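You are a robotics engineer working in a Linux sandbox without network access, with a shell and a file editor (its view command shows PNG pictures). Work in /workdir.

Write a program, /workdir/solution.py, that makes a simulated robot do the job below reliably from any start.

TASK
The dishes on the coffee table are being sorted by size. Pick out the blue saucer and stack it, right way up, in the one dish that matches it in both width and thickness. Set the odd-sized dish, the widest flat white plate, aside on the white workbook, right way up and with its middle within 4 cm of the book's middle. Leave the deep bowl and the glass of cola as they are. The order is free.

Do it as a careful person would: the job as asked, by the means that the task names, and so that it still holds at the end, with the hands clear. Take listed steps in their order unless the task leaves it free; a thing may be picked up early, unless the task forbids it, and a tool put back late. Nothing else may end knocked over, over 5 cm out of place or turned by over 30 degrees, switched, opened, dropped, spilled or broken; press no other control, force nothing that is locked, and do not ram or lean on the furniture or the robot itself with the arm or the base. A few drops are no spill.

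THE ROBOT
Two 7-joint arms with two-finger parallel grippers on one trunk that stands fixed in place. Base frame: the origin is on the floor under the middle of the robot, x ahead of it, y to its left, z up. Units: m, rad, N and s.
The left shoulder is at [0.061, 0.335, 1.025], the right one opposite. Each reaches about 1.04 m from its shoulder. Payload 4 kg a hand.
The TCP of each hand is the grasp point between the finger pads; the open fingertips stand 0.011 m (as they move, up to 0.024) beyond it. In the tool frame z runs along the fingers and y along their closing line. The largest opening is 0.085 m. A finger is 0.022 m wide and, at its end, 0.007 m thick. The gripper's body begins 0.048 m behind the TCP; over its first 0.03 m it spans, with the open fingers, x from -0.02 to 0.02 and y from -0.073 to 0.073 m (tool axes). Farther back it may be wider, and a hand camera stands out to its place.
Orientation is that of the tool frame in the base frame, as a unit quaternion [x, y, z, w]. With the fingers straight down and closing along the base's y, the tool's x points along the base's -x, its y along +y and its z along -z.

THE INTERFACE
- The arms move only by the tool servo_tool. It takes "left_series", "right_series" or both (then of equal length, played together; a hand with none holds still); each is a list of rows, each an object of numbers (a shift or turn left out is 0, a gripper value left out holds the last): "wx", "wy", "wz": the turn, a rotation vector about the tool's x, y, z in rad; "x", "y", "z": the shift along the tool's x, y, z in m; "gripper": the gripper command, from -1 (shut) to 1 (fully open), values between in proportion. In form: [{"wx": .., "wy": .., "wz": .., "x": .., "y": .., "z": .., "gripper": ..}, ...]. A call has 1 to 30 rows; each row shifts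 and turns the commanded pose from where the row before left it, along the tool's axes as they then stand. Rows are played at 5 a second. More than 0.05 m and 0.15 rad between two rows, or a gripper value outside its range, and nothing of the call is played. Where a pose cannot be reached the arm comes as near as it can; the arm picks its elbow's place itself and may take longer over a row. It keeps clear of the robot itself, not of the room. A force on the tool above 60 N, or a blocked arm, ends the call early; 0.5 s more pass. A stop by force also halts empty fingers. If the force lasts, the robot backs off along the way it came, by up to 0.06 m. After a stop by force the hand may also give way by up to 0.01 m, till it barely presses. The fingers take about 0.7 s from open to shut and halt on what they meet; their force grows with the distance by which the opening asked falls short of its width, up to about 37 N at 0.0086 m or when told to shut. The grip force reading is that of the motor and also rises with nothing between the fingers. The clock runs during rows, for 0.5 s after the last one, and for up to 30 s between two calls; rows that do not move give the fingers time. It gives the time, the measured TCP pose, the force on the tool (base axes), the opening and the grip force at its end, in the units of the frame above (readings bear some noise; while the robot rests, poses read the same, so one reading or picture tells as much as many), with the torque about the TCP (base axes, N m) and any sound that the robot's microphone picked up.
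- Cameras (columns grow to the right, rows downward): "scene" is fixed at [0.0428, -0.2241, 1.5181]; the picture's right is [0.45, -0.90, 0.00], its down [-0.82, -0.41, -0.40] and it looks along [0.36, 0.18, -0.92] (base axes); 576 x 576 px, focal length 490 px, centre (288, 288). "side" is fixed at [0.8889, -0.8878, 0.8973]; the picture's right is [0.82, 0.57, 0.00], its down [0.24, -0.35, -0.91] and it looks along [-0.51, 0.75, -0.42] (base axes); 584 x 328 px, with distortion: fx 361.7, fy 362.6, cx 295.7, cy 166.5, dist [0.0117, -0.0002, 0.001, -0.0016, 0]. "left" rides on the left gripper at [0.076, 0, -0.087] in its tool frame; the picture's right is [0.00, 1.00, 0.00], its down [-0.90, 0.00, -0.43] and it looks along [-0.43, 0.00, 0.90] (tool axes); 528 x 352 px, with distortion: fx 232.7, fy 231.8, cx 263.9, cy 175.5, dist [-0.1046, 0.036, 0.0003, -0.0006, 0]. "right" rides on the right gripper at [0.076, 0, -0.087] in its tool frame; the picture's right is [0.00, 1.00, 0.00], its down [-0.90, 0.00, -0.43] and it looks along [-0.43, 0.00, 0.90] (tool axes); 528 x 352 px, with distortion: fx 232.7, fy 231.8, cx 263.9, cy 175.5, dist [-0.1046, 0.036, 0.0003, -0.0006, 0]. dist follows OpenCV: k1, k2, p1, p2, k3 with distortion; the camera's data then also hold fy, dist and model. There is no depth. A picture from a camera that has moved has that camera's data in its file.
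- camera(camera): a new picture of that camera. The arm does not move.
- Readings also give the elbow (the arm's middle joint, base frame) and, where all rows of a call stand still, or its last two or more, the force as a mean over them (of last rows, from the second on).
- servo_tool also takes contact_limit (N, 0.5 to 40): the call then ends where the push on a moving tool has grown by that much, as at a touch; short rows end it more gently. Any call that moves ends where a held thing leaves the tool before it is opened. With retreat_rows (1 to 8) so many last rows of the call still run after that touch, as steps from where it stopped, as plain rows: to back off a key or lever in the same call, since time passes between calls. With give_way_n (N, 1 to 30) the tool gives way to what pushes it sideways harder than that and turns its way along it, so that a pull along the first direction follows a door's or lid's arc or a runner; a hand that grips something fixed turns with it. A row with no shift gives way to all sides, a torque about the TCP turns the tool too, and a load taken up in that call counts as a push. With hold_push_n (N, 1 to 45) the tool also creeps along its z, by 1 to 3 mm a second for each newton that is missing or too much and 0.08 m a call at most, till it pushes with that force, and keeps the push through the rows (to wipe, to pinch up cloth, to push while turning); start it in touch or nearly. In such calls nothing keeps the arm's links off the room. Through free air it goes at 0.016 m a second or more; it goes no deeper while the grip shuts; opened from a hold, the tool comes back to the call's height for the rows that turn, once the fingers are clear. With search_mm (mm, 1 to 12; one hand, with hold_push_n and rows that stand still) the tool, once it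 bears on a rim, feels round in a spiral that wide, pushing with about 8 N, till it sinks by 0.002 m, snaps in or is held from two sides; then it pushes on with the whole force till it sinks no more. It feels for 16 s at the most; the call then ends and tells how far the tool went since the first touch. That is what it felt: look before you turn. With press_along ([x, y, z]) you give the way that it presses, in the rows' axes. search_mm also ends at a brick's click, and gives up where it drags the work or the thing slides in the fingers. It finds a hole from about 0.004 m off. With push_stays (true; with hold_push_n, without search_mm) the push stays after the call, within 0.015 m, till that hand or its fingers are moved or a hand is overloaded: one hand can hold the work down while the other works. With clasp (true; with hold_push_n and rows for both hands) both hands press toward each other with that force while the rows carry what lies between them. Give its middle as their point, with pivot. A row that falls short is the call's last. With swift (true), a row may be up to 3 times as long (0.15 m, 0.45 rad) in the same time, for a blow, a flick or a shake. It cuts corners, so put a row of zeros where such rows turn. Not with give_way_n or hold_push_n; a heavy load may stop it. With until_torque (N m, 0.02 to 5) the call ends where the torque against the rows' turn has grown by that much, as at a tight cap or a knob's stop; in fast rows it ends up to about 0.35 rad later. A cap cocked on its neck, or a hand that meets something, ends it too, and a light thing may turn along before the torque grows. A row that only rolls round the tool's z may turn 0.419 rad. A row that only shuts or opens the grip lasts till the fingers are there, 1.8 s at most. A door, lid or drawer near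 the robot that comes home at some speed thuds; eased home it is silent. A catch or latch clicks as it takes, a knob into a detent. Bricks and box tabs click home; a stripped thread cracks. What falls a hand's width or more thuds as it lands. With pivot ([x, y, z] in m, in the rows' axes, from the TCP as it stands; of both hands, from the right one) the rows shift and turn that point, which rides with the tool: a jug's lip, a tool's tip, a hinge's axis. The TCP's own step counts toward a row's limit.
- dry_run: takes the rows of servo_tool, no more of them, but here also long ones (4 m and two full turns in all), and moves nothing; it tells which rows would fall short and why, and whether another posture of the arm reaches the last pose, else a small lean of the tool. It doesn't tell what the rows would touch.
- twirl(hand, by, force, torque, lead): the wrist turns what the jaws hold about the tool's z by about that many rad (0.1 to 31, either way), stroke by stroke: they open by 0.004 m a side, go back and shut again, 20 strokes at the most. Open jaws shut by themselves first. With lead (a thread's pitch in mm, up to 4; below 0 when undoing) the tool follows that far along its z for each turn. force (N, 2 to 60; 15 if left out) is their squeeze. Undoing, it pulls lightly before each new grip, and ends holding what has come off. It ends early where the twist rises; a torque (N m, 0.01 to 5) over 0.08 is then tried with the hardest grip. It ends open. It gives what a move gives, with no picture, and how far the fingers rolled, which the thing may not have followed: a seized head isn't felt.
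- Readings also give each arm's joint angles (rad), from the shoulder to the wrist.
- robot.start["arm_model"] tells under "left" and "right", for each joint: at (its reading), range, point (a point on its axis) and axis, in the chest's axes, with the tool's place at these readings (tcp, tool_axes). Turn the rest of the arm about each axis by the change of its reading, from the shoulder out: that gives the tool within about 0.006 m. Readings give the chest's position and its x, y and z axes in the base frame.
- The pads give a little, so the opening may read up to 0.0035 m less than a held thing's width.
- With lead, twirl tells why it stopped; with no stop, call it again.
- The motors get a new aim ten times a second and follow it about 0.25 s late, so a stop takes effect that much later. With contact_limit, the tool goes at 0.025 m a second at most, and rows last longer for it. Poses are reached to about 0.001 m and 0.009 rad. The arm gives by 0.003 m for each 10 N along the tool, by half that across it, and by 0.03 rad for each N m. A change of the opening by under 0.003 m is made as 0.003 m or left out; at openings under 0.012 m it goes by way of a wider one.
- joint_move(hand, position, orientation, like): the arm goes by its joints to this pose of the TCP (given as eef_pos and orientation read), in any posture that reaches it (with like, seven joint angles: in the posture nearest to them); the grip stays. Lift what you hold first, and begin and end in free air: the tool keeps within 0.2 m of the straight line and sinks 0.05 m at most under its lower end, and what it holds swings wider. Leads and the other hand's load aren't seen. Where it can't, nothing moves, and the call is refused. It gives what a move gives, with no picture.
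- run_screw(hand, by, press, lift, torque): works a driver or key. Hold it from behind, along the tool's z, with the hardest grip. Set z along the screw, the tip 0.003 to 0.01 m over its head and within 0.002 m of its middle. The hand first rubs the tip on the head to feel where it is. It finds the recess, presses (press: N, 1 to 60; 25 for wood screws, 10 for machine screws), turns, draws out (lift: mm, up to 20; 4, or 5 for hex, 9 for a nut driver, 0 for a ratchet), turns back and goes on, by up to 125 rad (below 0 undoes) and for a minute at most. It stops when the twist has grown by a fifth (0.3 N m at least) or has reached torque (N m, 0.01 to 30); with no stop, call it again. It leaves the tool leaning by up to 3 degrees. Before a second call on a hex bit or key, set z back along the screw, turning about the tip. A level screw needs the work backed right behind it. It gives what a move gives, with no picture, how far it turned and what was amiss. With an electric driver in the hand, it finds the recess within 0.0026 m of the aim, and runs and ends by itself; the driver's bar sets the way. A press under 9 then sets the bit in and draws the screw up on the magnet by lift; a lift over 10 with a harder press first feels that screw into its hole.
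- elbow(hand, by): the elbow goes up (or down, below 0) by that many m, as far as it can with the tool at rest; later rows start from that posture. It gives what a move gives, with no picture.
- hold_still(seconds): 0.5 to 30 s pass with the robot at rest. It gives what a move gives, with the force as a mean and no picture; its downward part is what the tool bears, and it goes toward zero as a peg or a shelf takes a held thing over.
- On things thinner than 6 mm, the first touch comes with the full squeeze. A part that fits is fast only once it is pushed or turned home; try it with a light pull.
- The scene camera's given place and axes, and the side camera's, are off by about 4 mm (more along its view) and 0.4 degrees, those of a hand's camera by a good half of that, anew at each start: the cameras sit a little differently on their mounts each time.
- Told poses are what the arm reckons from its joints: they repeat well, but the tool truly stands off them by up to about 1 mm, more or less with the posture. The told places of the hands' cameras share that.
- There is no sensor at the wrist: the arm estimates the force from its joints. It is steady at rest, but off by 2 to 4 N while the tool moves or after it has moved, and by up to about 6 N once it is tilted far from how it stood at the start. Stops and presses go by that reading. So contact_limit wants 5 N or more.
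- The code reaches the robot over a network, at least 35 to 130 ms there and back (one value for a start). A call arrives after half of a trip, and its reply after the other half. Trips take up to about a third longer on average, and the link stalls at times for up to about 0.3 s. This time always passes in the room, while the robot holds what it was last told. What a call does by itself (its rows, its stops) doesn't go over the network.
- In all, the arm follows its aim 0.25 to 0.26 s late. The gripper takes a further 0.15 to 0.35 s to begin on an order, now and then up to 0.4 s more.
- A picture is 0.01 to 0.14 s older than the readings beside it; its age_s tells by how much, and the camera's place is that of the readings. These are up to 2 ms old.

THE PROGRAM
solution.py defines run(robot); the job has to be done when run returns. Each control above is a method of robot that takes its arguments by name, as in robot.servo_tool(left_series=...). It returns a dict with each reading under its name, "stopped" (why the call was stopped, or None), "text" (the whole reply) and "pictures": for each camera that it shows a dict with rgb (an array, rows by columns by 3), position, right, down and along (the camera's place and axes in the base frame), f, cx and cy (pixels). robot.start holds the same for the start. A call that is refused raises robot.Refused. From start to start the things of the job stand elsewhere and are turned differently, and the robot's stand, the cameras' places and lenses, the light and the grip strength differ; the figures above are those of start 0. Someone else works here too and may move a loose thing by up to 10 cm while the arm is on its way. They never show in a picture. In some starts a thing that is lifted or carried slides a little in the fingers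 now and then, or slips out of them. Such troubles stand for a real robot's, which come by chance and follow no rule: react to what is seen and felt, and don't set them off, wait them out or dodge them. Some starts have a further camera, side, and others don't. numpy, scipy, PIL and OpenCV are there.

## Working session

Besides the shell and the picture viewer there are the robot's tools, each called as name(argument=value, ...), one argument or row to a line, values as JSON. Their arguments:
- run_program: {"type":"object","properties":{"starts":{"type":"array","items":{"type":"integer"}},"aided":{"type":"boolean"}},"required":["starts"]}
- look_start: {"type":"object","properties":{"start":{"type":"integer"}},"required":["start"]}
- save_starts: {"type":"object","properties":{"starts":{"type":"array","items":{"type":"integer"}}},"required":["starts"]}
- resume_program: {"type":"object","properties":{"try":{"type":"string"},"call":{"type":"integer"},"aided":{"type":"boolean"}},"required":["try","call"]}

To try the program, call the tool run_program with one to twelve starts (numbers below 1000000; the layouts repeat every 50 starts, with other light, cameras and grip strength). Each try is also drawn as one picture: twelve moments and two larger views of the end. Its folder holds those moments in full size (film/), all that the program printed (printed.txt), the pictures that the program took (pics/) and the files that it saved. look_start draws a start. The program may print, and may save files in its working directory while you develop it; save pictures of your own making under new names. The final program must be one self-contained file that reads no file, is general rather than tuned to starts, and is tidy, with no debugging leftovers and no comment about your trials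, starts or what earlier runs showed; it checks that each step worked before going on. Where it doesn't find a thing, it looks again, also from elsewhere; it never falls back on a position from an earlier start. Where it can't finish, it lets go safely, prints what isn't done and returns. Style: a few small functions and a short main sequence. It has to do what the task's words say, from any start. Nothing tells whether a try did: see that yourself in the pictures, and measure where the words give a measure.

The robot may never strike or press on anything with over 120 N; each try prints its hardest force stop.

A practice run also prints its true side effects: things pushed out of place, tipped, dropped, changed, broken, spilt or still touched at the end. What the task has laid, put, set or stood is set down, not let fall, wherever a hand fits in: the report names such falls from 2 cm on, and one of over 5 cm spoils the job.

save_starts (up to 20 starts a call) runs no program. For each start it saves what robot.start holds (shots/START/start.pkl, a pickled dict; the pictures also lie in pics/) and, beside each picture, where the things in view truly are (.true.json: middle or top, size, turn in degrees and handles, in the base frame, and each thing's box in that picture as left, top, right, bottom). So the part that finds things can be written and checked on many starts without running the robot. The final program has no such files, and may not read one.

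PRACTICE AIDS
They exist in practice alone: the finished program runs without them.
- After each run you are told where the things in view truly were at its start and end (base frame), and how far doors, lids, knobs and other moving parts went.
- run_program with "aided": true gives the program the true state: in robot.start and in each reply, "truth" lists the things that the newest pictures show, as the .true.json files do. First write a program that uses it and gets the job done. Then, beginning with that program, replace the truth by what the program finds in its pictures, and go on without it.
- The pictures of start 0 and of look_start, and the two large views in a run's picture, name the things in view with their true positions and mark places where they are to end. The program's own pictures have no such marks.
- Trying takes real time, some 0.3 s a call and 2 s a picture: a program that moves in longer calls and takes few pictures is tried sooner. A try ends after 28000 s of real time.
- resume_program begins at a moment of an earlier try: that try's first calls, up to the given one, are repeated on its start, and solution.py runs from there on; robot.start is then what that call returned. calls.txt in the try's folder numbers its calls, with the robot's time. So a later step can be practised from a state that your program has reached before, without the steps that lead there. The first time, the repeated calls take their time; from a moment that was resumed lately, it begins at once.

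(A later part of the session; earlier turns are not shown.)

```bash
cd /workdir; python3 -c "
import json,glob
for i in range(30):
    seen={}
    for f in glob.glob(f'shots/{i}/pics/*.true.json'):
        for t in json.load(open(f))['things']:
            if 'centre' in t: seen[(t['name'],tuple(t['centre']))]=t
    print(i)
    for k,t in sorted(seen.items()):
        print('   ',t['name'],t['centre'],t['size'],t['yaw'],t['tilt'],t['foot_top_z'])
" > /tmp/truth.txt; head -90 /tmp/truth.txt; for n in 'side plate' 'coffee' workbook; do grep "$n" /tmp/truth.txt; done
```

```text
0
    cereal bowl [0.67, 0.152, 0.484] [0.15, 0.148, 0.068] -90.0 0 [0.45, 0.518]
    coffee table [0.538, 0.002, 0.225] [0.96, 0.456, 0.45] -92.0 0 [0.0, 0.45]
    glass [0.711, 0.393, 0.515] [0.064, 0.062, 0.13] -90.0 0 [0.45, 0.58]
    saucer [0.392, 0.26, 0.46] [0.15, 0.148, 0.02] 121.0 0 [0.45, 0.47]
    saucer [0.45, -0.008, 0.466] [0.15, 0.148, 0.02] -90.0 0 [0.456, 0.476]
    side plate [0.45, -0.008, 0.46] [0.2, 0.197, 0.02] -90.0 0 [0.45, 0.47]
    workbook [0.475, -0.356, 0.457] [0.297, 0.21, 0.014] -26.0 0 [0.45, 0.464]
1
    cereal bowl [0.781, 0.18, 0.484] [0.15, 0.148, 0.068] -90.0 0 [0.45, 0.518]
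    coffee table [0.649, 0.03, 0.225] [0.96, 0.456, 0.45] -92.0 0 [0.0, 0.45]
    glass [0.822, 0.421, 0.515] [0.064, 0.062, 0.13] -90.0 0 [0.45, 0.58]
    saucer [0.519, 0.236, 0.46] [0.15, 0.148, 0.02] -54.0 0 [0.45, 0.47]
    saucer [0.561, 0.02, 0.466] [0.15, 0.148, 0.02] -90.0 0 [0.456, 0.476]
    side plate [0.561, 0.02, 0.46] [0.2, 0.197, 0.02] -90.0 0 [0.45, 0.47]
    workbook [0.731, -0.342, 0.457] [0.297, 0.21, 0.014] 177.0 0 [0.45, 0.464]
2
    cereal bowl [0.72, 0.247, 0.484] [0.15, 0.148, 0.068] -90.0 0 [0.45, 0.518]
    coffee table [0.588, 0.097, 0.225] [0.96, 0.456, 0.45] -92.0 0 [0.0, 0.45]
    glass [0.761, 0.488, 0.515] [0.064, 0.062, 0.13] -90.0 0 [0.45, 0.58]
    saucer [0.5, 0.087, 0.466] [0.15, 0.148, 0.02] -90.0 0 [0.456, 0.476]
    saucer [0.577, 0.486, 0.46] [0.15, 0.148, 0.02] -94.0 0 [0.45, 0.47]
    side plate [0.5, 0.087, 0.46] [0.2, 0.197, 0.02] -90.0 0 [0.45, 0.47]
    workbook [0.578, -0.257, 0.457] [0.297, 0.21, 0.014] -152.0 0 [0.45, 0.464]
3
    cereal bowl [0.597, 0.13, 0.484] [0.15, 0.148, 0.068] -90.0 0 [0.45, 0.518]
    coffee table [0.465, -0.02, 0.225] [0.96, 0.456, 0.45] -92.0 0 [0.0, 0.45]
    glass [0.638, 0.371, 0.515] [0.064, 0.062, 0.13] -90.0 0 [0.45, 0.58]
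    saucer [0.349, 0.307, 0.46] [0.15, 0.148, 0.02] 149.0 0 [0.45, 0.47]
    saucer [0.377, -0.03, 0.466] [0.15, 0.148, 0.02] -90.0 0 [0.456, 0.476]
    side plate [0.377, -0.03, 0.46] [0.2, 0.197, 0.02] -90.0 0 [0.45, 0.47]
    workbook [0.543, -0.367, 0.457] [0.297, 0.21, 0.014] 120.0 0 [0.45, 0.464]
4
    cereal bowl [0.72, 0.359, 0.484] [0.15, 0.148, 0.068] -90.0 0 [0.45, 0.518]
    coffee table [0.588, 0.209, 0.225] [0.96, 0.456, 0.45] -92.0 0 [0.0, 0.45]
    glass [0.761, 0.6, 0.515] [0.064, 0.062, 0.13] -90.0 0 [0.45, 0.58]
    saucer [0.464, 0.578, 0.46] [0.15, 0.148, 0.02] 126.0 0 [0.45, 0.47]
    saucer [0.5, 0.199, 0.466] [0.15, 0.148, 0.02] -90.0 0 [0.456, 0.476]
    side plate [0.5, 0.199, 0.46] [0.2, 0.197, 0.02] -90.0 0 [0.45, 0.47]
    workbook [0.665, -0.131, 0.457] [0.297, 0.21, 0.014] 76.0 0 [0.45, 0.464]
5
    cereal bowl [0.781, 0.13, 0.484] [0.15, 0.148, 0.068] -90.0 0 [0.45, 0.518]
    coffee table [0.649, -0.02, 0.225] [0.96, 0.456, 0.45] -92.0 0 [0.0, 0.45]
    glass [0.822, 0.371, 0.515] [0.064, 0.062, 0.13] -90.0 0 [0.45, 0.58]
    saucer [0.561, -0.03, 0.466] [0.15, 0.148, 0.02] -90.0 0 [0.456, 0.476]
    saucer [0.586, 0.364, 0.46] [0.15, 0.148, 0.02] -179.0 0 [0.45, 0.47]
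    side plate [0.561, -0.03, 0.46] [0.2, 0.197, 0.02] -90.0 0 [0.45, 0.47]
    workbook [0.665, -0.328, 0.457] [0.297, 0.21, 0.014] 68.0 0 [0.45, 0.464]
6
    cereal bowl [0.77, 0.294, 0.484] [0.15, 0.148, 0.068] -90.0 0 [0.45, 0.518]
    coffee table [0.638, 0.144, 0.225] [0.96, 0.456, 0.45] -92.0 0 [0.0, 0.45]
    saucer [0.521, 0.514, 0.46] [0.15, 0.148, 0.02] 155.0 0 [0.45, 0.47]
    saucer [0.55, 0.134, 0.466] [0.15, 0.148, 0.02] -90.0 0 [0.456, 0.476]
    side plate [0.55, 0.134, 0.46] [0.2, 0.197, 0.02] -90.0 0 [0.45, 0.47]
    workbook [0.671, -0.195, 0.457] [0.297, 0.21, 0.014] -169.0 0 [0.45, 0.464]
7
    cereal bowl [0.71, 0.13, 0.484] [0.15, 0.148, 0.068] -90.0 0 [0.45, 0.518]
    coffee table [0.578, -0.02, 0.225] [0.96, 0.456, 0.45] -92.0 0 [0.0, 0.45]
    glass [0.751, 0.371, 0.515] [0.064, 0.062, 0.13] -90.0 0 [0.45, 0.58]
    saucer [0.49, -0.03, 0.466] [0.15, 0.148, 0.02] -90.0 0 [0.456, 0.476]
    saucer [0.49, 0.307, 0.46] [0.15, 0.148, 0.02] 158.0 0 [0.45, 0.47]
    side plate [0.49, -0.03, 0.46] [0.2, 0.197, 0.02] -90.0 0 [0.45, 0.47]
    workbook [0.633, -0.36, 0.457] [0.297, 0.21, 0.014] -5.0 0 [0.45, 0.464]
8
    cereal bowl [0.77, 0.067, 0.484] [0.15, 0.148, 0.068] -90.0 0 [0.45, 0.518]
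    coffee table [0.638, -0.083, 0.225] [0.96, 0.456, 0.45] -92.0 0 [0.0, 0.45]
    glass [0.811, 0.308, 0.515] [0.064, 0.062, 0.13] -90.0 0 [0.45, 0.58]
    saucer [0.55, -0.093, 0.466] [0.15, 0.148, 0.02] -90.0 0 [0.456, 0.476]
    saucer [0.555, 0.33, 0.46] [0.15, 0.148, 0.02] 4.0 0 [0.45, 0.47]
    side plate [0.55, -0.093, 0.46] [0.2, 0.197, 0.02] -90.0 0 [0.45, 0.47]
    workbook [0.579, -0.42, 0.457] [0.297, 0.21, 0.014] -176.0 0 [0.45, 0.464]
9
    cereal bowl [0.777, 0.08, 0.484] [0.15, 0.148, 0.068] -90.0 0 [0.45, 0.518]
    coffee table [0.645, -0.07, 0.225] [0.96, 0.456, 0.45] -92.0 0 [0.0, 0.45]
    saucer [0.557, -0.08, 0.466] [0.15, 0.148, 0.02] -90.0 0 [0.456, 0.476]
    saucer [0.567, 0.137, 0.46] [0.15, 0.148, 0.02] -38.0 0 [0.45, 0.47]
    side plate [0.557, -0.08, 0.46] [0.2, 0.197, 0.02] -90.0 0 [0.45, 0.47]
    workbook [0.582, -0.384, 0.457] [0.297, 0.21, 0.014] 161.0 0 [0.45, 0.464]
10
    cereal bowl [0.67, 0.374, 0.484] [0.15, 0.148, 0.068] -90.0 0 [0.45, 0.518]
    coffee table [0.538, 0.224, 0.225] [0.96, 0.456, 0.45] -92.0 0 [0.0, 0.45]
    glass [0.711, 0.615, 0.515] [0.064, 0.062, 0.13] -90.0 0 [0.45, 0.58]
    saucer [0.399, 0.433, 0.46] [0.15, 0.148, 0.02] -29.0 0 [0.45, 0.47]
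    saucer [0.45, 0.214, 0.466] [0.15, 0.148, 0.02] -90.0 0 [0.456, 0.476]
    side plate [0.45, 0.214, 0.46] [0.2, 0.197, 0.02] -90.0 0 [0.45, 0.47]
    workbook [0.535, -0.135, 0.457] [0.297, 0.21, 0.014] -155.0 0 [0.45, 0.464]
11
    cereal bowl [0.779, 0.08, 0.484] [0.15, 0.148, 0.068] -90.0 0 [0.45, 0.518]
    coffee table [0.647, -0.07, 0.225] [0.96, 0.456, 0.45] -92.0 0 [0.0, 0.45]
    glass [0.82, 0.321, 0.515] [0.064, 0.062, 0.13] -90.0 0 [0.45, 0.58]
    side plate [0.45, -0.008, 0.46] [0.2, 0.197, 0.02] -90.0 0 [0.45, 0.47]
    side plate [0.561, 0.02, 0.46] [0.2, 0.197, 0.02] -90.0 0 [0.45, 0.47]
    side plate [0.5, 0.087, 0.46] [0.2, 0.197, 0.02] -90.0 0 [0.45, 0.47]
    side plate [0.377, -0.03, 0.46] [0.2, 0.197, 0.02] -90.0 0 [0.45, 0.47]
    side plate [0.5, 0.199, 0.46] [0.2, 0.197, 0.02] -90.0 0 [0.45, 0.47]
    side plate [0.561, -0.03, 0.46] [0.2, 0.197, 0.02] -90.0 0 [0.45, 0.47]
    side plate [0.55, 0.134, 0.46] [0.2, 0.197, 0.02] -90.0 0 [0.45, 0.47]
    side plate [0.49, -0.03, 0.46] [0.2, 0.197, 0.02] -90.0 0 [0.45, 0.47]
    side plate [0.55, -0.093, 0.46] [0.2, 0.197, 0.02] -90.0 0 [0.45, 0.47]
    side plate [0.557, -0.08, 0.46] [0.2, 0.197, 0.02] -90.0 0 [0.45, 0.47]
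    side plate [0.45, 0.214, 0.46] [0.2, 0.197, 0.02] -90.0 0 [0.45, 0.47]
    side plate [0.559, -0.08, 0.46] [0.2, 0.197, 0.02] -90.0 0 [0.45, 0.47]
    side plate [0.45, 0.003, 0.46] [0.2, 0.197, 0.02] -90.0 0 [0.45, 0.47]
    side plate [0.531, -0.03, 0.46] [0.2, 0.197, 0.02] -90.0 0 [0.45, 0.47]
    side plate [0.5, 0.136, 0.46] [0.2, 0.197, 0.02] -90.0 0 [0.45, 0.47]
    side plate [0.573, -0.03, 0.46] [0.2, 0.197, 0.02] -90.0 0 [0.45, 0.47]
    side plate [0.45, 0.038, 0.46] [0.2, 0.197, 0.02] -90.0 0 [0.45, 0.47]
    side plate [0.323, 0.02, 0.46] [0.2, 0.197, 0.02] -90.0 0 [0.45, 0.47]
    side plate [0.5, -0.14, 0.46] [0.2, 0.197, 0.02] -90.0 0 [0.45, 0.47]
    side plate [0.338, -0.03, 0.46] [0.2, 0.197, 0.02] -90.0 0 [0.45, 0.47]
    side plate [0.5, -0.089, 0.46] [0.2, 0.197, 0.02] -90.0 0 [0.45, 0.47]
    side plate [0.389, -0.03, 0.46] [0.2, 0.197, 0.02] -90.0 0 [0.45, 0.47]
    side plate [0.5, 0.208, 0.46] [0.2, 0.197, 0.02] -90.0 0 [0.45, 0.47]
    side plate [0.636, -0.08, 0.46] [0.2, 0.197, 0.02] -90.0 0 [0.45, 0.47]
    side plate [0.5, -0.083, 0.46] [0.2, 0.197, 0.02] -90.0 0 [0.45, 0.47]
    side plate [0.372, -0.03, 0.46] [0.2, 0.197, 0.02] -90.0 0 [0.45, 0.47]
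    side plate [0.5, -0.277, 0.46] [0.2, 0.197, 0.02] -90.0 0 [0.45, 0.47]
    side plate [0.468, -0.03, 0.46] [0.2, 0.197, 0.02] -90.0 0 [0.45, 0.47]
    side plate [0.55, -0.079, 0.46] [0.2, 0.197, 0.02] -90.0 0 [0.45, 0.47]
    side plate [0.327, -0.03, 0.46] [0.2, 0.197, 0.02] -90.0 0 [0.45, 0.47]
    coffee table [0.538, 0.002, 0.225] [0.96, 0.456, 0.45] -92.0 0 [0.0, 0.45]
    coffee table [0.649, 0.03, 0.225] [0.96, 0.456, 0.45] -92.0 0 [0.0, 0.45]
    coffee table [0.588, 0.097, 0.225] [0.96, 0.456, 0.45] -92.0 0 [0.0, 0.45]
    coffee table [0.465, -0.02, 0.225] [0.96, 0.456, 0.45] -92.0 0 [0.0, 0.45]
    coffee table [0.588, 0.209, 0.225] [0.96, 0.456, 0.45] -92.0 0 [0.0, 0.45]
    coffee table [0.649, -0.02, 0.225] [0.96, 0.456, 0.45] -92.0 0 [0.0, 0.45]
    coffee table [0.638, 0.144, 0.225] [0.96, 0.456, 0.45] -92.0 0 [0.0, 0.45]
    coffee table [0.578, -0.02, 0.225] [0.96, 0.456, 0.45] -92.0 0 [0.0, 0.45]
    coffee table [0.638, -0.083, 0.225] [0.96, 0.456, 0.45] -92.0 0 [0.0, 0.45]
    coffee table [0.645, -0.07, 0.225] [0.96, 0.456, 0.45] -92.0 0 [0.0, 0.45]
    coffee table [0.538, 0.224, 0.225] [0.96, 0.456, 0.45] -92.0 0 [0.0, 0.45]
    coffee table [0.647, -0.07, 0.225] [0.96, 0.456, 0.45] -92.0 0 [0.0, 0.45]
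    coffee table [0.538, 0.013, 0.225] [0.96, 0.456, 0.45] -92.0 0 [0.0, 0.45]
    coffee table [0.619, -0.02, 0.225] [0.96, 0.456, 0.45] -92.0 0 [0.0, 0.45]
    coffee table [0.588, 0.146, 0.225] [0.96, 0.456, 0.45] -92.0 0 [0.0, 0.45]
    coffee table [0.661, -0.02, 0.225] [0.96, 0.456, 0.45] -92.0 0 [0.0, 0.45]
    coffee table [0.538, 0.048, 0.225] [0.96, 0.456, 0.45] -92.0 0 [0.0, 0.45]
    coffee table [0.411, 0.03, 0.225] [0.96, 0.456, 0.45] -92.0 0 [0.0, 0.45]
    coffee table [0.588, -0.13, 0.225] [0.96, 0.456, 0.45] -92.0 0 [0.0, 0.45]
    coffee table [0.426, -0.02, 0.225] [0.96, 0.456, 0.45] -92.0 0 [0.0, 0.45]
    coffee table [0.588, -0.079, 0.225] [0.96, 0.456, 0.45] -92.0 0 [0.0, 0.45]
    coffee table [0.477, -0.02, 0.225] [0.96, 0.456, 0.45] -92.0 0 [0.0, 0.45]
    coffee table [0.588, 0.218, 0.225] [0.96, 0.456, 0.45] -92.0 0 [0.0, 0.45]
    coffee table [0.724, -0.07, 0.225] [0.96, 0.456, 0.45] -92.0 0 [0.0, 0.45]
    coffee table [0.46, -0.02, 0.225] [0.96, 0.456, 0.45] -92.0 0 [0.0, 0.45]
    coffee table [0.588, -0.267, 0.225] [0.96, 0.456, 0.45] -92.0 0 [0.0, 0.45]
    coffee table [0.556, -0.02, 0.225] [0.96, 0.456, 0.45] -92.0 0 [0.0, 0.45]
    coffee table [0.638, -0.069, 0.225] [0.96, 0.456, 0.45] -92.0 0 [0.0, 0.45]
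    coffee table [0.415, -0.02, 0.225] [0.96, 0.456, 0.45] -92.0 0 [0.0, 0.45]
    workbook [0.475, -0.356, 0.457] [0.297, 0.21, 0.014] -26.0 0 [0.45, 0.464]
    workbook [0.731, -0.342, 0.457] [0.297, 0.21, 0.014] 177.0 0 [0.45, 0.464]
    workbook [0.578, -0.257, 0.457] [0.297, 0.21, 0.014] -152.0 0 [0.45, 0.464]
    workbook [0.543, -0.367, 0.457] [0.297, 0.21, 0.014] 120.0 0 [0.45, 0.464]
    workbook [0.665, -0.131, 0.457] [0.297, 0.21, 0.014] 76.0 0 [0.45, 0.464]
    workbook [0.665, -0.328, 0.457] [0.297, 0.21, 0.014] 68.0 0 [0.45, 0.464]
    workbook [0.671, -0.195, 0.457] [0.297, 0.21, 0.014] -169.0 0 [0.45, 0.464]
    workbook [0.633, -0.36, 0.457] [0.297, 0.21, 0.014] -5.0 0 [0.45, 0.464]
    workbook [0.579, -0.42, 0.457] [0.297, 0.21, 0.014] -176.0 0 [0.45, 0.464]
    workbook [0.582, -0.384, 0.457] [0.297, 0.21, 0.014] 161.0 0 [0.45, 0.464]
    workbook [0.535, -0.135, 0.457] [0.297, 0.21, 0.014] -155.0 0 [0.45, 0.464]
    workbook [0.656, -0.359, 0.457] [0.297, 0.21, 0.014] -12.0 0 [0.45, 0.464]
    workbook [0.511, -0.26, 0.457] [0.297, 0.21, 0.014] 175.0 0 [0.45, 0.464]
    workbook [0.621, -0.375, 0.457] [0.297, 0.21, 0.014] 151.0 0 [0.45, 0.464]
    workbook [0.637, -0.186, 0.457] [0.297, 0.21, 0.014] 22.0 0 [0.45, 0.464]
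    workbook [0.609, -0.319, 0.457] [0.297, 0.21, 0.014] 0.0 0 [0.45, 0.464]
    workbook [0.514, -0.295, 0.457] [0.297, 0.21, 0.014] 58.0 0 [0.45, 0.464]
    workbook [0.345, -0.252, 0.457] [0.297, 0.21, 0.014] -173.0 0 [0.45, 0.464]
    workbook [0.613, -0.462, 0.457] [0.297, 0.21, 0.014] -45.0 0 [0.45, 0.464]
    workbook [0.388, -0.372, 0.457] [0.297, 0.21, 0.014] 25.0 0 [0.45, 0.464]
    workbook [0.55, -0.377, 0.457] [0.297, 0.21, 0.014] -78.0 0 [0.45, 0.464]
    workbook [0.548, -0.323, 0.457] [0.297, 0.21, 0.014] 75.0 0 [0.45, 0.464]
    workbook [0.598, -0.124, 0.457] [0.297, 0.21, 0.014] -134.0 0 [0.45, 0.464]
    workbook [0.756, -0.32, 0.457] [0.297, 0.21, 0.014] -5.0 0 [0.45, 0.464]
    workbook [0.607, -0.422, 0.457] [0.297, 0.21, 0.014] 55.0 0 [0.45, 0.464]
    workbook [0.461, -0.385, 0.457] [0.297, 0.21, 0.014] 176.0 0 [0.45, 0.464]
    workbook [0.654, -0.606, 0.457] [0.297, 0.21, 0.014] 43.0 0 [0.45, 0.464]
    workbook [0.607, -0.344, 0.457] [0.297, 0.21, 0.014] -2.0 0 [0.45, 0.464]
    workbook [0.671, -0.346, 0.457] [0.297, 0.21, 0.014] 174.0 0 [0.45, 0.464]
    workbook [0.348, -0.32, 0.457] [0.297, 0.21, 0.014] -175.0 0 [0.45, 0.464]
```

```bash
cd /workdir; python3 -c "
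import pickle,json,cv2,numpy as np
ims=[]
for i in range(12):
    s=pickle.load(open(f'shots/{i}/start.pkl','rb'))
    im=s['pictures']['side']['rgb'][:,:,::-1].copy()
    cv2.putText(im,str(i),(10,30),0,1,(0,255,255),2)
    print(im.shape, s['pictures']['side']['position'], s['pictures']['side']['f'], s['pictures']['left']['rgb'].shape,s['pictures']['left']['f'],s['pictures']['left']['dist'],s['pictures']['scene']['f'],s['pictures']['scene']['rgb'].shape)
    ims.append(cv2.resize(im,(584,328)))
cv2.imwrite('/tmp/a.png',np.vstack([np.hstack(ims[k:k+3]) for k in range(0,12,3)]))
ims=[]
for i in range(12):
    s=pickle.load(open(f'shots/{i}/start.pkl','rb'))
    im=s['pictures']['left']['rgb'][:,:,::-1].copy()
    cv2.putText(im,str(i),(10,30),0,1,(0,255,255),2)
    ims.append(cv2.resize(im,(528,352)))
cv2.imwrite('/tmp/b.png',np.vstack([np.hstack(ims[k:k+3]) for k in range(0,12,3)]))
"
```

```text
(328, 584, 3) [ 0.8889 -0.8878  0.8973] 361.7 (352, 528, 3) 232.7 [-0.1046  0.036   0.0003 -0.0006  0.    ] 490.0 (576, 576, 3)
(328, 584, 3) [-0.1618  0.8868  1.1036] 441.7 (352, 528, 3) 232.7 [-0.1046  0.036   0.0003 -0.0006  0.    ] 647.9 (576, 576, 3)
(328, 584, 3) [ 1.3945 -0.8353  1.1543] 441.7 (352, 528, 3) 232.7 [-0.1046  0.036   0.0003 -0.0006  0.    ] 530.7 (576, 576, 3)
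(328, 584, 3) [ 0.0563 -1.0025  0.909 ] 441.7 (352, 528, 3) 232.7 [-0.1046  0.036   0.0003 -0.0006  0.    ] 508.3 (576, 576, 3)
(328, 584, 3) [0.9146 1.0751 0.8531] 441.7 (352, 528, 3) 232.7 [-0.1046  0.036   0.0003 -0.0006  0.    ] 563.6 (576, 576, 3)
(328, 584, 3) [ 1.3041 -0.6151  0.9547] 374.8 (352, 528, 3) 232.7 [-0.1046  0.036   0.0003 -0.0006  0.    ] 457.3 (576, 576, 3)
(328, 584, 3) [ 0.0482 -0.6909  0.9228] 441.7 (352, 528, 3) 232.7 [-0.1046  0.036   0.0003 -0.0006  0.    ] 549.3 (576, 576, 3)
(328, 584, 3) [0.2656 0.8629 0.8067] 428.3 (352, 528, 3) 232.7 [-0.1046  0.036   0.0003 -0.0006  0.    ] 692.9 (576, 576, 3)
(328, 584, 3) [ 1.4272 -0.1532  0.9816] 441.7 (352, 528, 3) 232.7 [-0.1046  0.036   0.0003 -0.0006  0.    ] 468.6 (576, 576, 3)
(328, 584, 3) [0.996  0.9726 0.846 ] 441.7 (352, 528, 3) 232.7 [-0.1046  0.036   0.0003 -0.0006  0.    ] 574.2 (576, 576, 3)
(328, 584, 3) [ 1.3176 -0.1081  0.9695] 432.2 (352, 528, 3) 232.7 [-0.1046  0.036   0.0003 -0.0006  0.    ] 604.4 (576, 576, 3)
(328, 584, 3) [0.8938 0.7421 0.9844] 430.0 (352, 528, 3) 232.7 [-0.1046  0.036   0.0003 -0.0006  0.    ] 491.5 (576, 576, 3)
```

View /tmp/a.png

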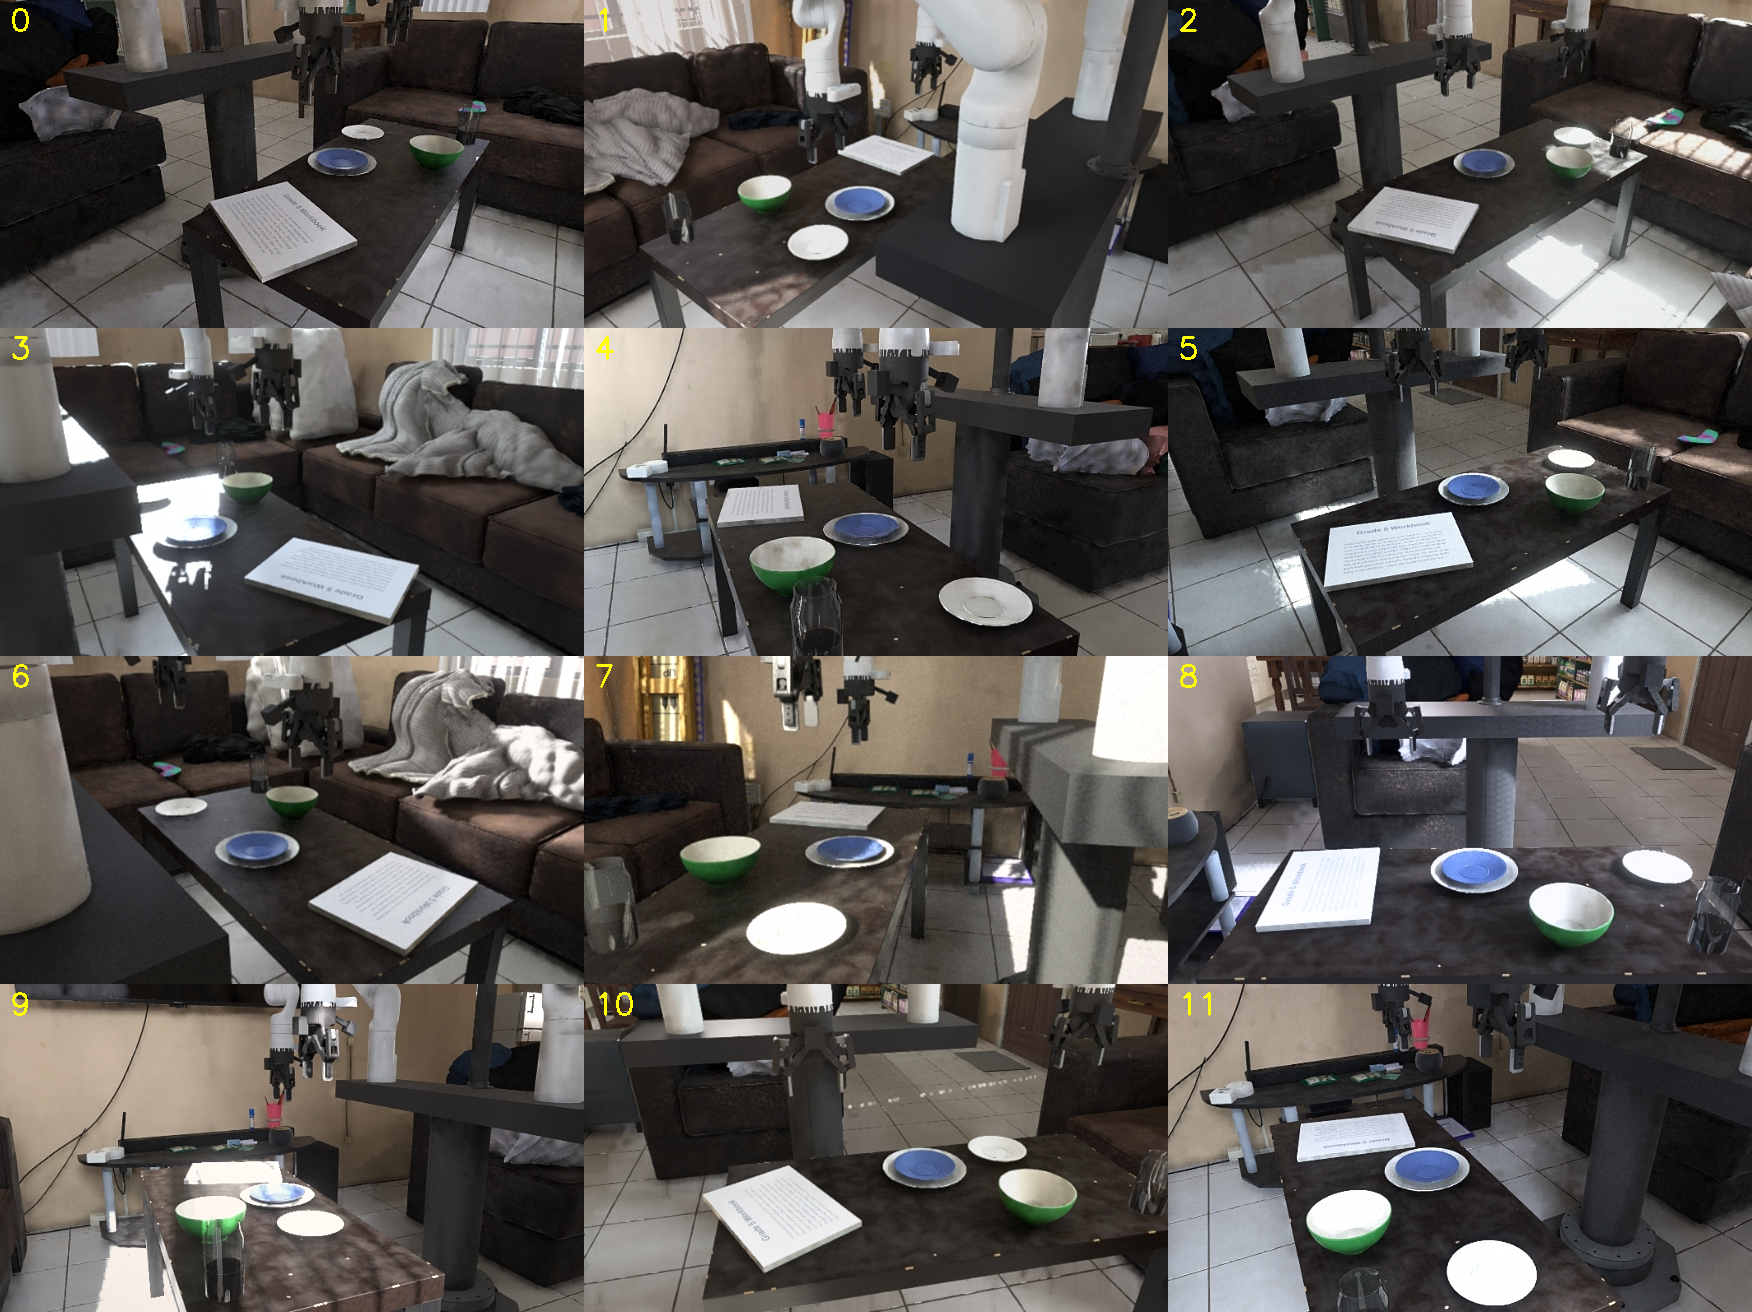

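View /tmp/b.png

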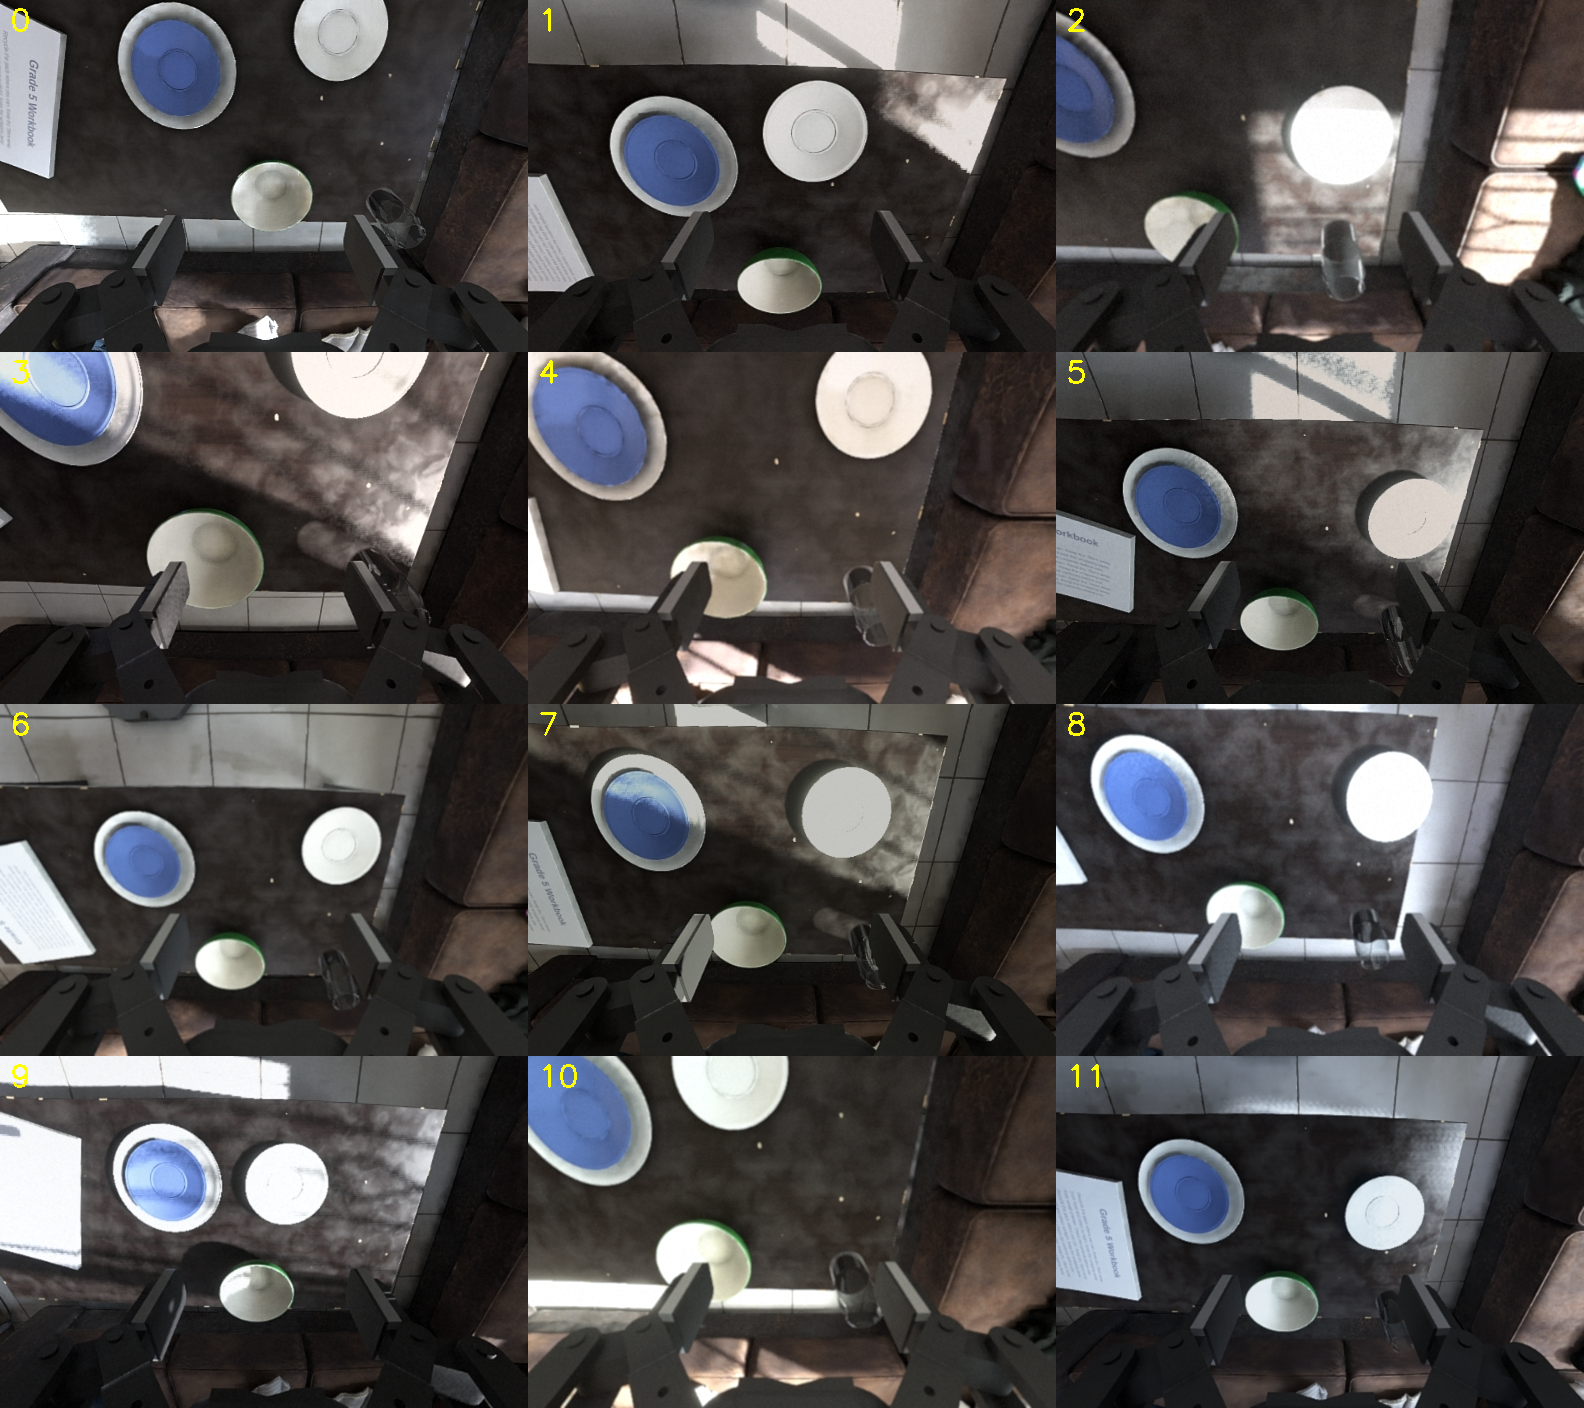

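```bash
mkdir -p /workdir/dev; cd /workdir; cat > dev/lib0.py <<'EOF'
import numpy as np, cv2, time
from scipy.spatial.transform import Rotation as Rot

def pose(r, hand):
    return np.array(r[hand + "_eef_pos"]), Rot.from_quat(r[hand + "_orientation"]).as_matrix()

def rows_between(p0, R0, p1, R1, step=0.04, turn=0.13, grip=None):
    w = Rot.from_matrix(R0.T @ R1).as_rotvec()
    n = int(max(1, np.ceil(np.linalg.norm(p1 - p0) / step), np.ceil(np.linalg.norm(w) / turn)))
    rows = []
    for i in range(n):
        R = R0 @ Rot.from_rotvec(w * i / n).as_matrix()
        d = R.T @ (p1 - p0) / n
        row = dict(zip(("x", "y", "z", "wx", "wy", "wz"), map(float, (*d, *(w / n)))))
        if grip is not None: row["gripper"] = grip
        rows.append(row)
    return rows

class Bot:
    def __init__(s, robot):
        s.robot = robot; s.r = robot.start
    def show(s, hand, tag=""):
        r = s.r; p, R = pose(r, hand)
        print(tag, hand, "t", r["time"], "p", p.round(4), "z", R[:, 2].round(3), "F", r[hand + "_ft_force"], "T", r[hand + "_torque"], "gap", r[hand + "_finger_gap"], "gf", r[hand + "_gripper_force"], "q", r[hand + "_joint angles"], r["stopped"])
    def play(s, hand, rows, **kw):
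        for i in range(0, len(rows), 30):
            s.r = s.robot.servo_tool(**{hand + "_series": rows[i:i + 30]}, **kw)
            if s.r["stopped"]: break
        return s.r
    def go(s, hand, p, R=None, step=0.04, turn=0.13, grip=None, tag="", **kw):
        p0, R0 = pose(s.r, hand)
        R = R0 if R is None else R
        s.play(hand, rows_between(p0, R0, np.array(p, float), R, step, turn, grip), **kw)
        p1, R1 = pose(s.r, hand)
        s.show(hand, tag + " err %.4f %.3f" % (np.linalg.norm(p1 - p), Rot.from_matrix(R1.T @ R).magnitude()))
    def grip(s, hand, g, n=1):
        s.play(hand, [{"gripper": g}] * n); s.show(hand, "grip")
    def cam(s, c):
        return s.robot.camera(camera=c)["pictures"][c]

def tool(az, pitch, roll=0.0):
    """z points along azimuth az, pitch below the horizontal (deg); roll 0: camera underneath."""
    a, t = np.radians([az, pitch])
    z = np.array([np.cos(a) * np.cos(t), np.sin(a) * np.cos(t), -np.sin(t)])
    y = np.array([-np.sin(a), np.cos(a), 0])
    return np.column_stack([np.cross(y, z), y, z]) @ Rot.from_euler("z", roll, degrees=True).as_matrix()
EOF
cat > dev/e1.py <<'EOF'
def run(robot):
    b = Bot(robot)
    T = [t for t in robot.start["truth"]]
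    print(T)
    b.go("left", [0.5, 0.4, 0.8])
    b.go("right", [0.5, -0.15, 0.7], tool(20, 60))
    print(b.r["text"]); print(list(b.r["pictures"]))
    c = np.array([0.636, -0.08, 0])
    a = np.radians(20); u = np.array([np.cos(a), np.sin(a), 0])
    for d, z in ((0.12, 0.60), (0.12, 0.54), (0.13, 0.51), (0.14, 0.495)):
        p = c - u * d + [0, 0, z]
        p0, R0 = pose(b.r, "right")
        print(robot.dry_run(right_series=rows_between(p0, R0, p, tool(20, 25), 4, 4)))
        b.go("right", p, tool(20, 25))
        b.cam("right")
    b.cam("side"); b.cam("scene")
EOF
cat dev/lib0.py dev/e1.py > solution.py; grep -A8 '^23' /tmp/truth.txt
```

```text
23
    cereal bowl [0.856, 0.08, 0.484] [0.15, 0.148, 0.068] -90.0 0 [0.45, 0.518]
    coffee table [0.724, -0.07, 0.225] [0.96, 0.456, 0.45] -92.0 0 [0.0, 0.45]
    glass [0.897, 0.321, 0.515] [0.064, 0.062, 0.13] -90.0 0 [0.45, 0.58]
    saucer [0.62, 0.221, 0.46] [0.15, 0.148, 0.02] -31.0 0 [0.45, 0.47]
    saucer [0.636, -0.08, 0.466] [0.15, 0.148, 0.02] -90.0 0 [0.456, 0.476]
    side plate [0.636, -0.08, 0.46] [0.2, 0.197, 0.02] -90.0 0 [0.45, 0.47]
    workbook [0.756, -0.32, 0.457] [0.297, 0.21, 0.014] -5.0 0 [0.45, 0.464]
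24
```

run_program(
  starts=[23],
  aided=true,
)

```text
start 23: the program ran to its end; ended at 10 s after 16 calls; force stops 0; side effects: none; picture: runs/003_start23/film.png
truly, at the start (base frame, m): saucer middle [0.636, -0.08, 0.466], turned -90.0 degrees; saucer top [0.62, 0.221, 0.456], turned -31.0 degrees; side plate middle [0.636, -0.08, 0.46], turned -90.0 degrees; workbook middle [0.756, -0.32, 0.457], turned -5.0 degrees; saucer middle [0.62, 0.221, 0.46], turned -31.0 degrees; cereal bowl middle [0.856, 0.08, 0.484], turned -90.0 degrees; coffee table middle [0.724, -0.07, 0.225], turned -92.0 degrees; glass middle [0.897, 0.321, 0.515], turned -90.0 degrees
truly, at the end (base frame, m): saucer middle [0.636, -0.08, 0.466], turned -90.0 degrees; saucer top [0.62, 0.221, 0.456], turned -31.0 degrees; side plate middle [0.636, -0.08, 0.46], turned -90.0 degrees; workbook middle [0.756, -0.32, 0.457], turned -5.0 degrees; coffee table middle [0.724, -0.07, 0.225], turned -92.0 degrees; saucer middle [0.62, 0.221, 0.46], turned -31.0 degrees; cereal bowl middle [0.856, 0.08, 0.484], turned -90.0 degrees
.1 q [0.946, 1.864, 0.333, 1.957, -0.436, -1.567, 2.501] None
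{'stopped': None, 'text': 'every row is in reach', 'every row is in reach': '', 'truth': [{'name': 'saucer', 'centre': [0.636, -0.08, 0.466], 'size': [0.15, 0.148, 0.02], 'yaw': -90.0, 'tilt': 0, 'foot_top_z': [0.456, 0.476]}, {'name': 'saucer', 'top': [0.62, 0.221, 0.456], 'size': [0.07, 0.07], 'yaw': -31.0}, {'name': 'side plate', 'centre': [0.636, -0.08, 0.46], 'size': [0.2, 0.197, 0.02], 'yaw': -90.0, 'tilt': 0, 'foot_top_z': [0.45, 0.47]}, {'name': 'workbook', 'centre': [0.756, -0.32, 0.457], 'size': [0.297, 0.21, 0.014], 'yaw': -5.0, 'tilt': 0, 'foot_top_z': [0.45, 0.464]}, {'name': 'coffee table', 'centre': [0.724, -0.07, 0.225], 'size': [0.96, 0.456, 0.45], 'yaw': -92.0, 'tilt': 0, 'foot_top_z': [0.0, 0.45]}, {'name': 'saucer', 'centre': [0.62, 0.221, 0.46], 'size': [0.15, 0.148, 0.02], 'yaw': -31.0, 'tilt': 0, 'foot_top_z': [0.45, 0.47]}, {'name': 'cereal bowl', 'centre': [0.856, 0.08, 0.484], 'size': [0.15, 0.148, 0.068], 'yaw': -90.0, 'tilt': 0, 'foot_top_z': [0.45, 0.518]}], 'pictures': {}}
 err 0.0011 0.006 right t 8.7 p [ 0.5134 -0.1251  0.5092] z [ 0.85   0.316 -0.422] F [0.7, 0.9, 1.6] T [0.22, -0.02, -0.32] gap 0.0851 gf 0.1 q [0.953, 1.939, 0.319, 1.887, -0.461, -1.573, 2.505] None
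{'stopped': None, 'text': 'every row is in reach', 'every row is in reach': '', 'truth': [{'name': 'saucer', 'centre': [0.636, -0.08, 0.466], 'size': [0.15, 0.148, 0.02], 'yaw': -90.0, 'tilt': 0, 'foot_top_z': [0.456, 0.476]}, {'name': 'saucer', 'top': [0.62, 0.221, 0.456], 'size': [0.07, 0.07], 'yaw': -31.0}, {'name': 'side plate', 'centre': [0.636, -0.08, 0.46], 'size': [0.2, 0.197, 0.02], 'yaw': -90.0, 'tilt': 0, 'foot_top_z': [0.45, 0.47]}, {'name': 'workbook', 'centre': [0.756, -0.32, 0.457], 'size': [0.297, 0.21, 0.014], 'yaw': -5.0, 'tilt': 0, 'foot_top_z': [0.45, 0.464]}, {'name': 'coffee table', 'centre': [0.724, -0.07, 0.225], 'size': [0.96, 0.456, 0.45], 'yaw': -92.0, 'tilt': 0, 'foot_top_z': [0.0, 0.45]}, {'name': 'saucer', 'centre': [0.62, 0.221, 0.46], 'size': [0.15, 0.148, 0.02], 'yaw': -31.0, 'tilt': 0, 'foot_top_z': [0.45, 0.47]}, {'name': 'cereal bowl', 'centre': [0.856, 0.08, 0.484], 'size': [0.15, 0.148, 0.068], 'yaw': -90.0, 'tilt': 0, 'foot_top_z': [0.45, 0.518]}], 'pictures': {}}
 err 0.0007 0.008 right t 9.6 p [ 0.5046 -0.1275  0.4956] z [ 0.848  0.313 -0.427] F [-0.2, 0.9, 2.7] T [0.21, -0.01, -0.47] gap 0.0851 gf 0.1 q [0.963, 1.97, 0.304, 1.862, -0.482, -1.571, 2.515] None
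```

```bash
cd /workdir; ls -R runs/003_start23; cut -c1-330 runs/003_start23/printed.txt; cat runs/003_start23/calls.txt | cut -c1-200
```

```text
runs/003_start23:
calls.txt
film
film.png
pics
printed.txt
solution.py

runs/003_start23/film:
00_0s.png
01_0s.png
02_7s.png
03_7s.png
04_7s.png
05_7s.png
06_10s.png
07_10s.png
08_10s.png
09_10s.png
10_10s.png
11_10s.png

runs/003_start23/pics:
000_left.json
000_left.png
000_right.json
000_right.png
000_scene.json
000_scene.png
000_side.json
000_side.png
006_right.json
006_right.png
009_right.json
009_right.png
012_right.json
012_right.png
015_right.json
015_right.png
016_side.json
016_side.png
017_scene.json
017_scene.png
[{'name': 'saucer', 'centre': [0.636, -0.08, 0.466], 'size': [0.15, 0.148, 0.02], 'yaw': -90.0, 'tilt': 0, 'foot_top_z': [0.456, 0.476]}, {'name': 'saucer', 'top': [0.62, 0.221, 0.456], 'size': [0.07, 0.07], 'yaw': -31.0}, {'name': 'side plate', 'centre': [0.636, -0.08, 0.46], 'size': [0.2, 0.197, 0.02], 'yaw': -90.0, 'tilt': 0,
 err 0.0013 0.000 left t 2.7 p [0.5006 0.3999 0.7989] z [ 0.002  0.    -1.   ] F [-0.9, 1.2, 0.1] T [-0.15, -0.12, 0.01] gap 0.0851 gf 0.1 q [-0.518, 0.735, -0.548, 1.824, 0.548, 0.737, 2.812] None
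 err 0.0012 0.003 right t 4.8 p [ 0.4997 -0.1501  0.7012] z [ 0.468  0.173 -0.867] F [0.8, 1.4, 2.0] T [0.03, 0.07, -0.24] gap 0.0851 gf 0.0 q [0.815, 0.99, 0.565, 2.283, 0.557, -0.682, 2.34] None
time: 4.8
left_eef_pos: [0.5006, 0.3998, 0.799]
left_orientation: [0.0, 1.0, 0.0, 0.001]
left_ft_force: [-0.9, 1.1, -0.2]
left_torque: [-0.14, -0.13, 0.03]
left_finger_gap: 0.0851
left_gripper_force: 0.0
left_joint angles: [-0.518, 0.735, -0.548, 1.824, 0.548, 0.737, 2.812]
left_elbow: [0.2999, 0.4739, 1.3391]
right_eef_pos: [0.4997, -0.1501, 0.7012]
right_orientation: [-0.168, 0.951, 0.046, 0.254]
right_ft_force: [0.8, 1.4, 2.0]
right_torque: [0.03, 0.07, -0.24]
right_finger_gap: 0.0851
right_gripper_force: 0.0
right_joint angles: [0.815, 0.99, 0.565, 2.283, 0.557, -0.682, 2.34]
right_elbow: [0.307, -0.0771, 1.253]
right joints allow a turn about the tool's z of: [6.283, -1.92]
chest position: [-0.0001, 0.0001, 1.0249]
chest axes: [[1.0, 0.0, 0.0], [0.0, 1.0, 0.0], [0.0, 0.0, 1.0]]
[]
{'stopped': None, 'text': 'every row is in reach', 'every row is in reach': '', 'truth': [{'name': 'saucer', 'centre': [0.636, -0.08, 0.466], 'size': [0.15, 0.148, 0.02], 'yaw': -90.0, 'tilt': 0, 'foot_top_z': [0.456, 0.476]}, {'name': 'saucer', 'top': [0.62, 0.221, 0.456], 'size': [0.07, 0.07], 'yaw': -31.0}, {'name': 'side pla
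 err 0.0009 0.006 right t 6.7 p [ 0.5239 -0.1215  0.5996] z [ 0.854  0.306 -0.42 ] F [1.3, -0.5, 4.2] T [0.22, 0.23, -0.21] gap 0.0851 gf 0.0 q [0.958, 1.747, 0.375, 2.121, -0.393, -1.604, 2.463] None
{'stopped': None, 'text': 'every row is in reach', 'every row is in reach': '', 'truth': [{'name': 'saucer', 'centre': [0.636, -0.08, 0.466], 'size': [0.15, 0.148, 0.02], 'yaw': -90.0, 'tilt': 0, 'foot_top_z': [0.456, 0.476]}, {'name': 'saucer', 'top': [0.62, 0.221, 0.456], 'size': [0.07, 0.07], 'yaw': -31.0}, {'name': 'side pla
 err 0.0006 0.005 right t 7.8 p [ 0.5231 -0.1206  0.5397] z [ 0.853  0.307 -0.421] F [0.9, -0.6, 1.7] T [0.31, 0.05, -0.12] gap 0.0851 gf 0.1 q [0.946, 1.864, 0.333, 1.957, -0.436, -1.567, 2.501] None
{'stopped': None, 'text': 'every row is in reach', 'every row is in reach': '', 'truth': [{'name': 'saucer', 'centre': [0.636, -0.08, 0.466], 'size': [0.15, 0.148, 0.02], 'yaw': -90.0, 'tilt': 0, 'foot_top_z': [0.456, 0.476]}, {'name': 'saucer', 'top': [0.62, 0.221, 0.456], 'size': [0.07, 0.07], 'yaw': -31.0}, {'name': 'side pla
 err 0.0011 0.006 right t 8.7 p [ 0.5134 -0.1251  0.5092] z [ 0.85   0.316 -0.422] F [0.7, 0.9, 1.6] T [0.22, -0.02, -0.32] gap 0.0851 gf 0.1 q [0.953, 1.939, 0.319, 1.887, -0.461, -1.573, 2.505] None
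{'stopped': None, 'text': 'every row is in reach', 'every row is in reach': '', 'truth': [{'name': 'saucer', 'centre': [0.636, -0.08, 0.466], 'size': [0.15, 0.148, 0.02], 'yaw': -90.0, 'tilt': 0, 'foot_top_z': [0.456, 0.476]}, {'name': 'saucer', 'top': [0.62, 0.221, 0.456], 'size': [0.07, 0.07], 'yaw': -31.0}, {'name': 'side pla
 err 0.0007 0.008 right t 9.6 p [ 0.5046 -0.1275  0.4956] z [ 0.848  0.313 -0.427] F [-0.2, 0.9, 2.7] T [0.21, -0.01, -0.47] gap 0.0851 gf 0.1 q [0.963, 1.97, 0.304, 1.862, -0.482, -1.571, 2.515] None
1 2.7 s servo_tool
2 4.8 s servo_tool
3 4.8 s dry_run
4 6.7 s servo_tool
5 6.8 s camera
6 6.8 s dry_run
7 7.8 s servo_tool
8 7.8 s camera
9 7.9 s dry_run
10 8.7 s servo_tool
11 8.7 s camera
12 8.8 s dry_run
13 9.6 s servo_tool
14 9.6 s camera
15 9.7 s camera
16 9.7 s camera
```

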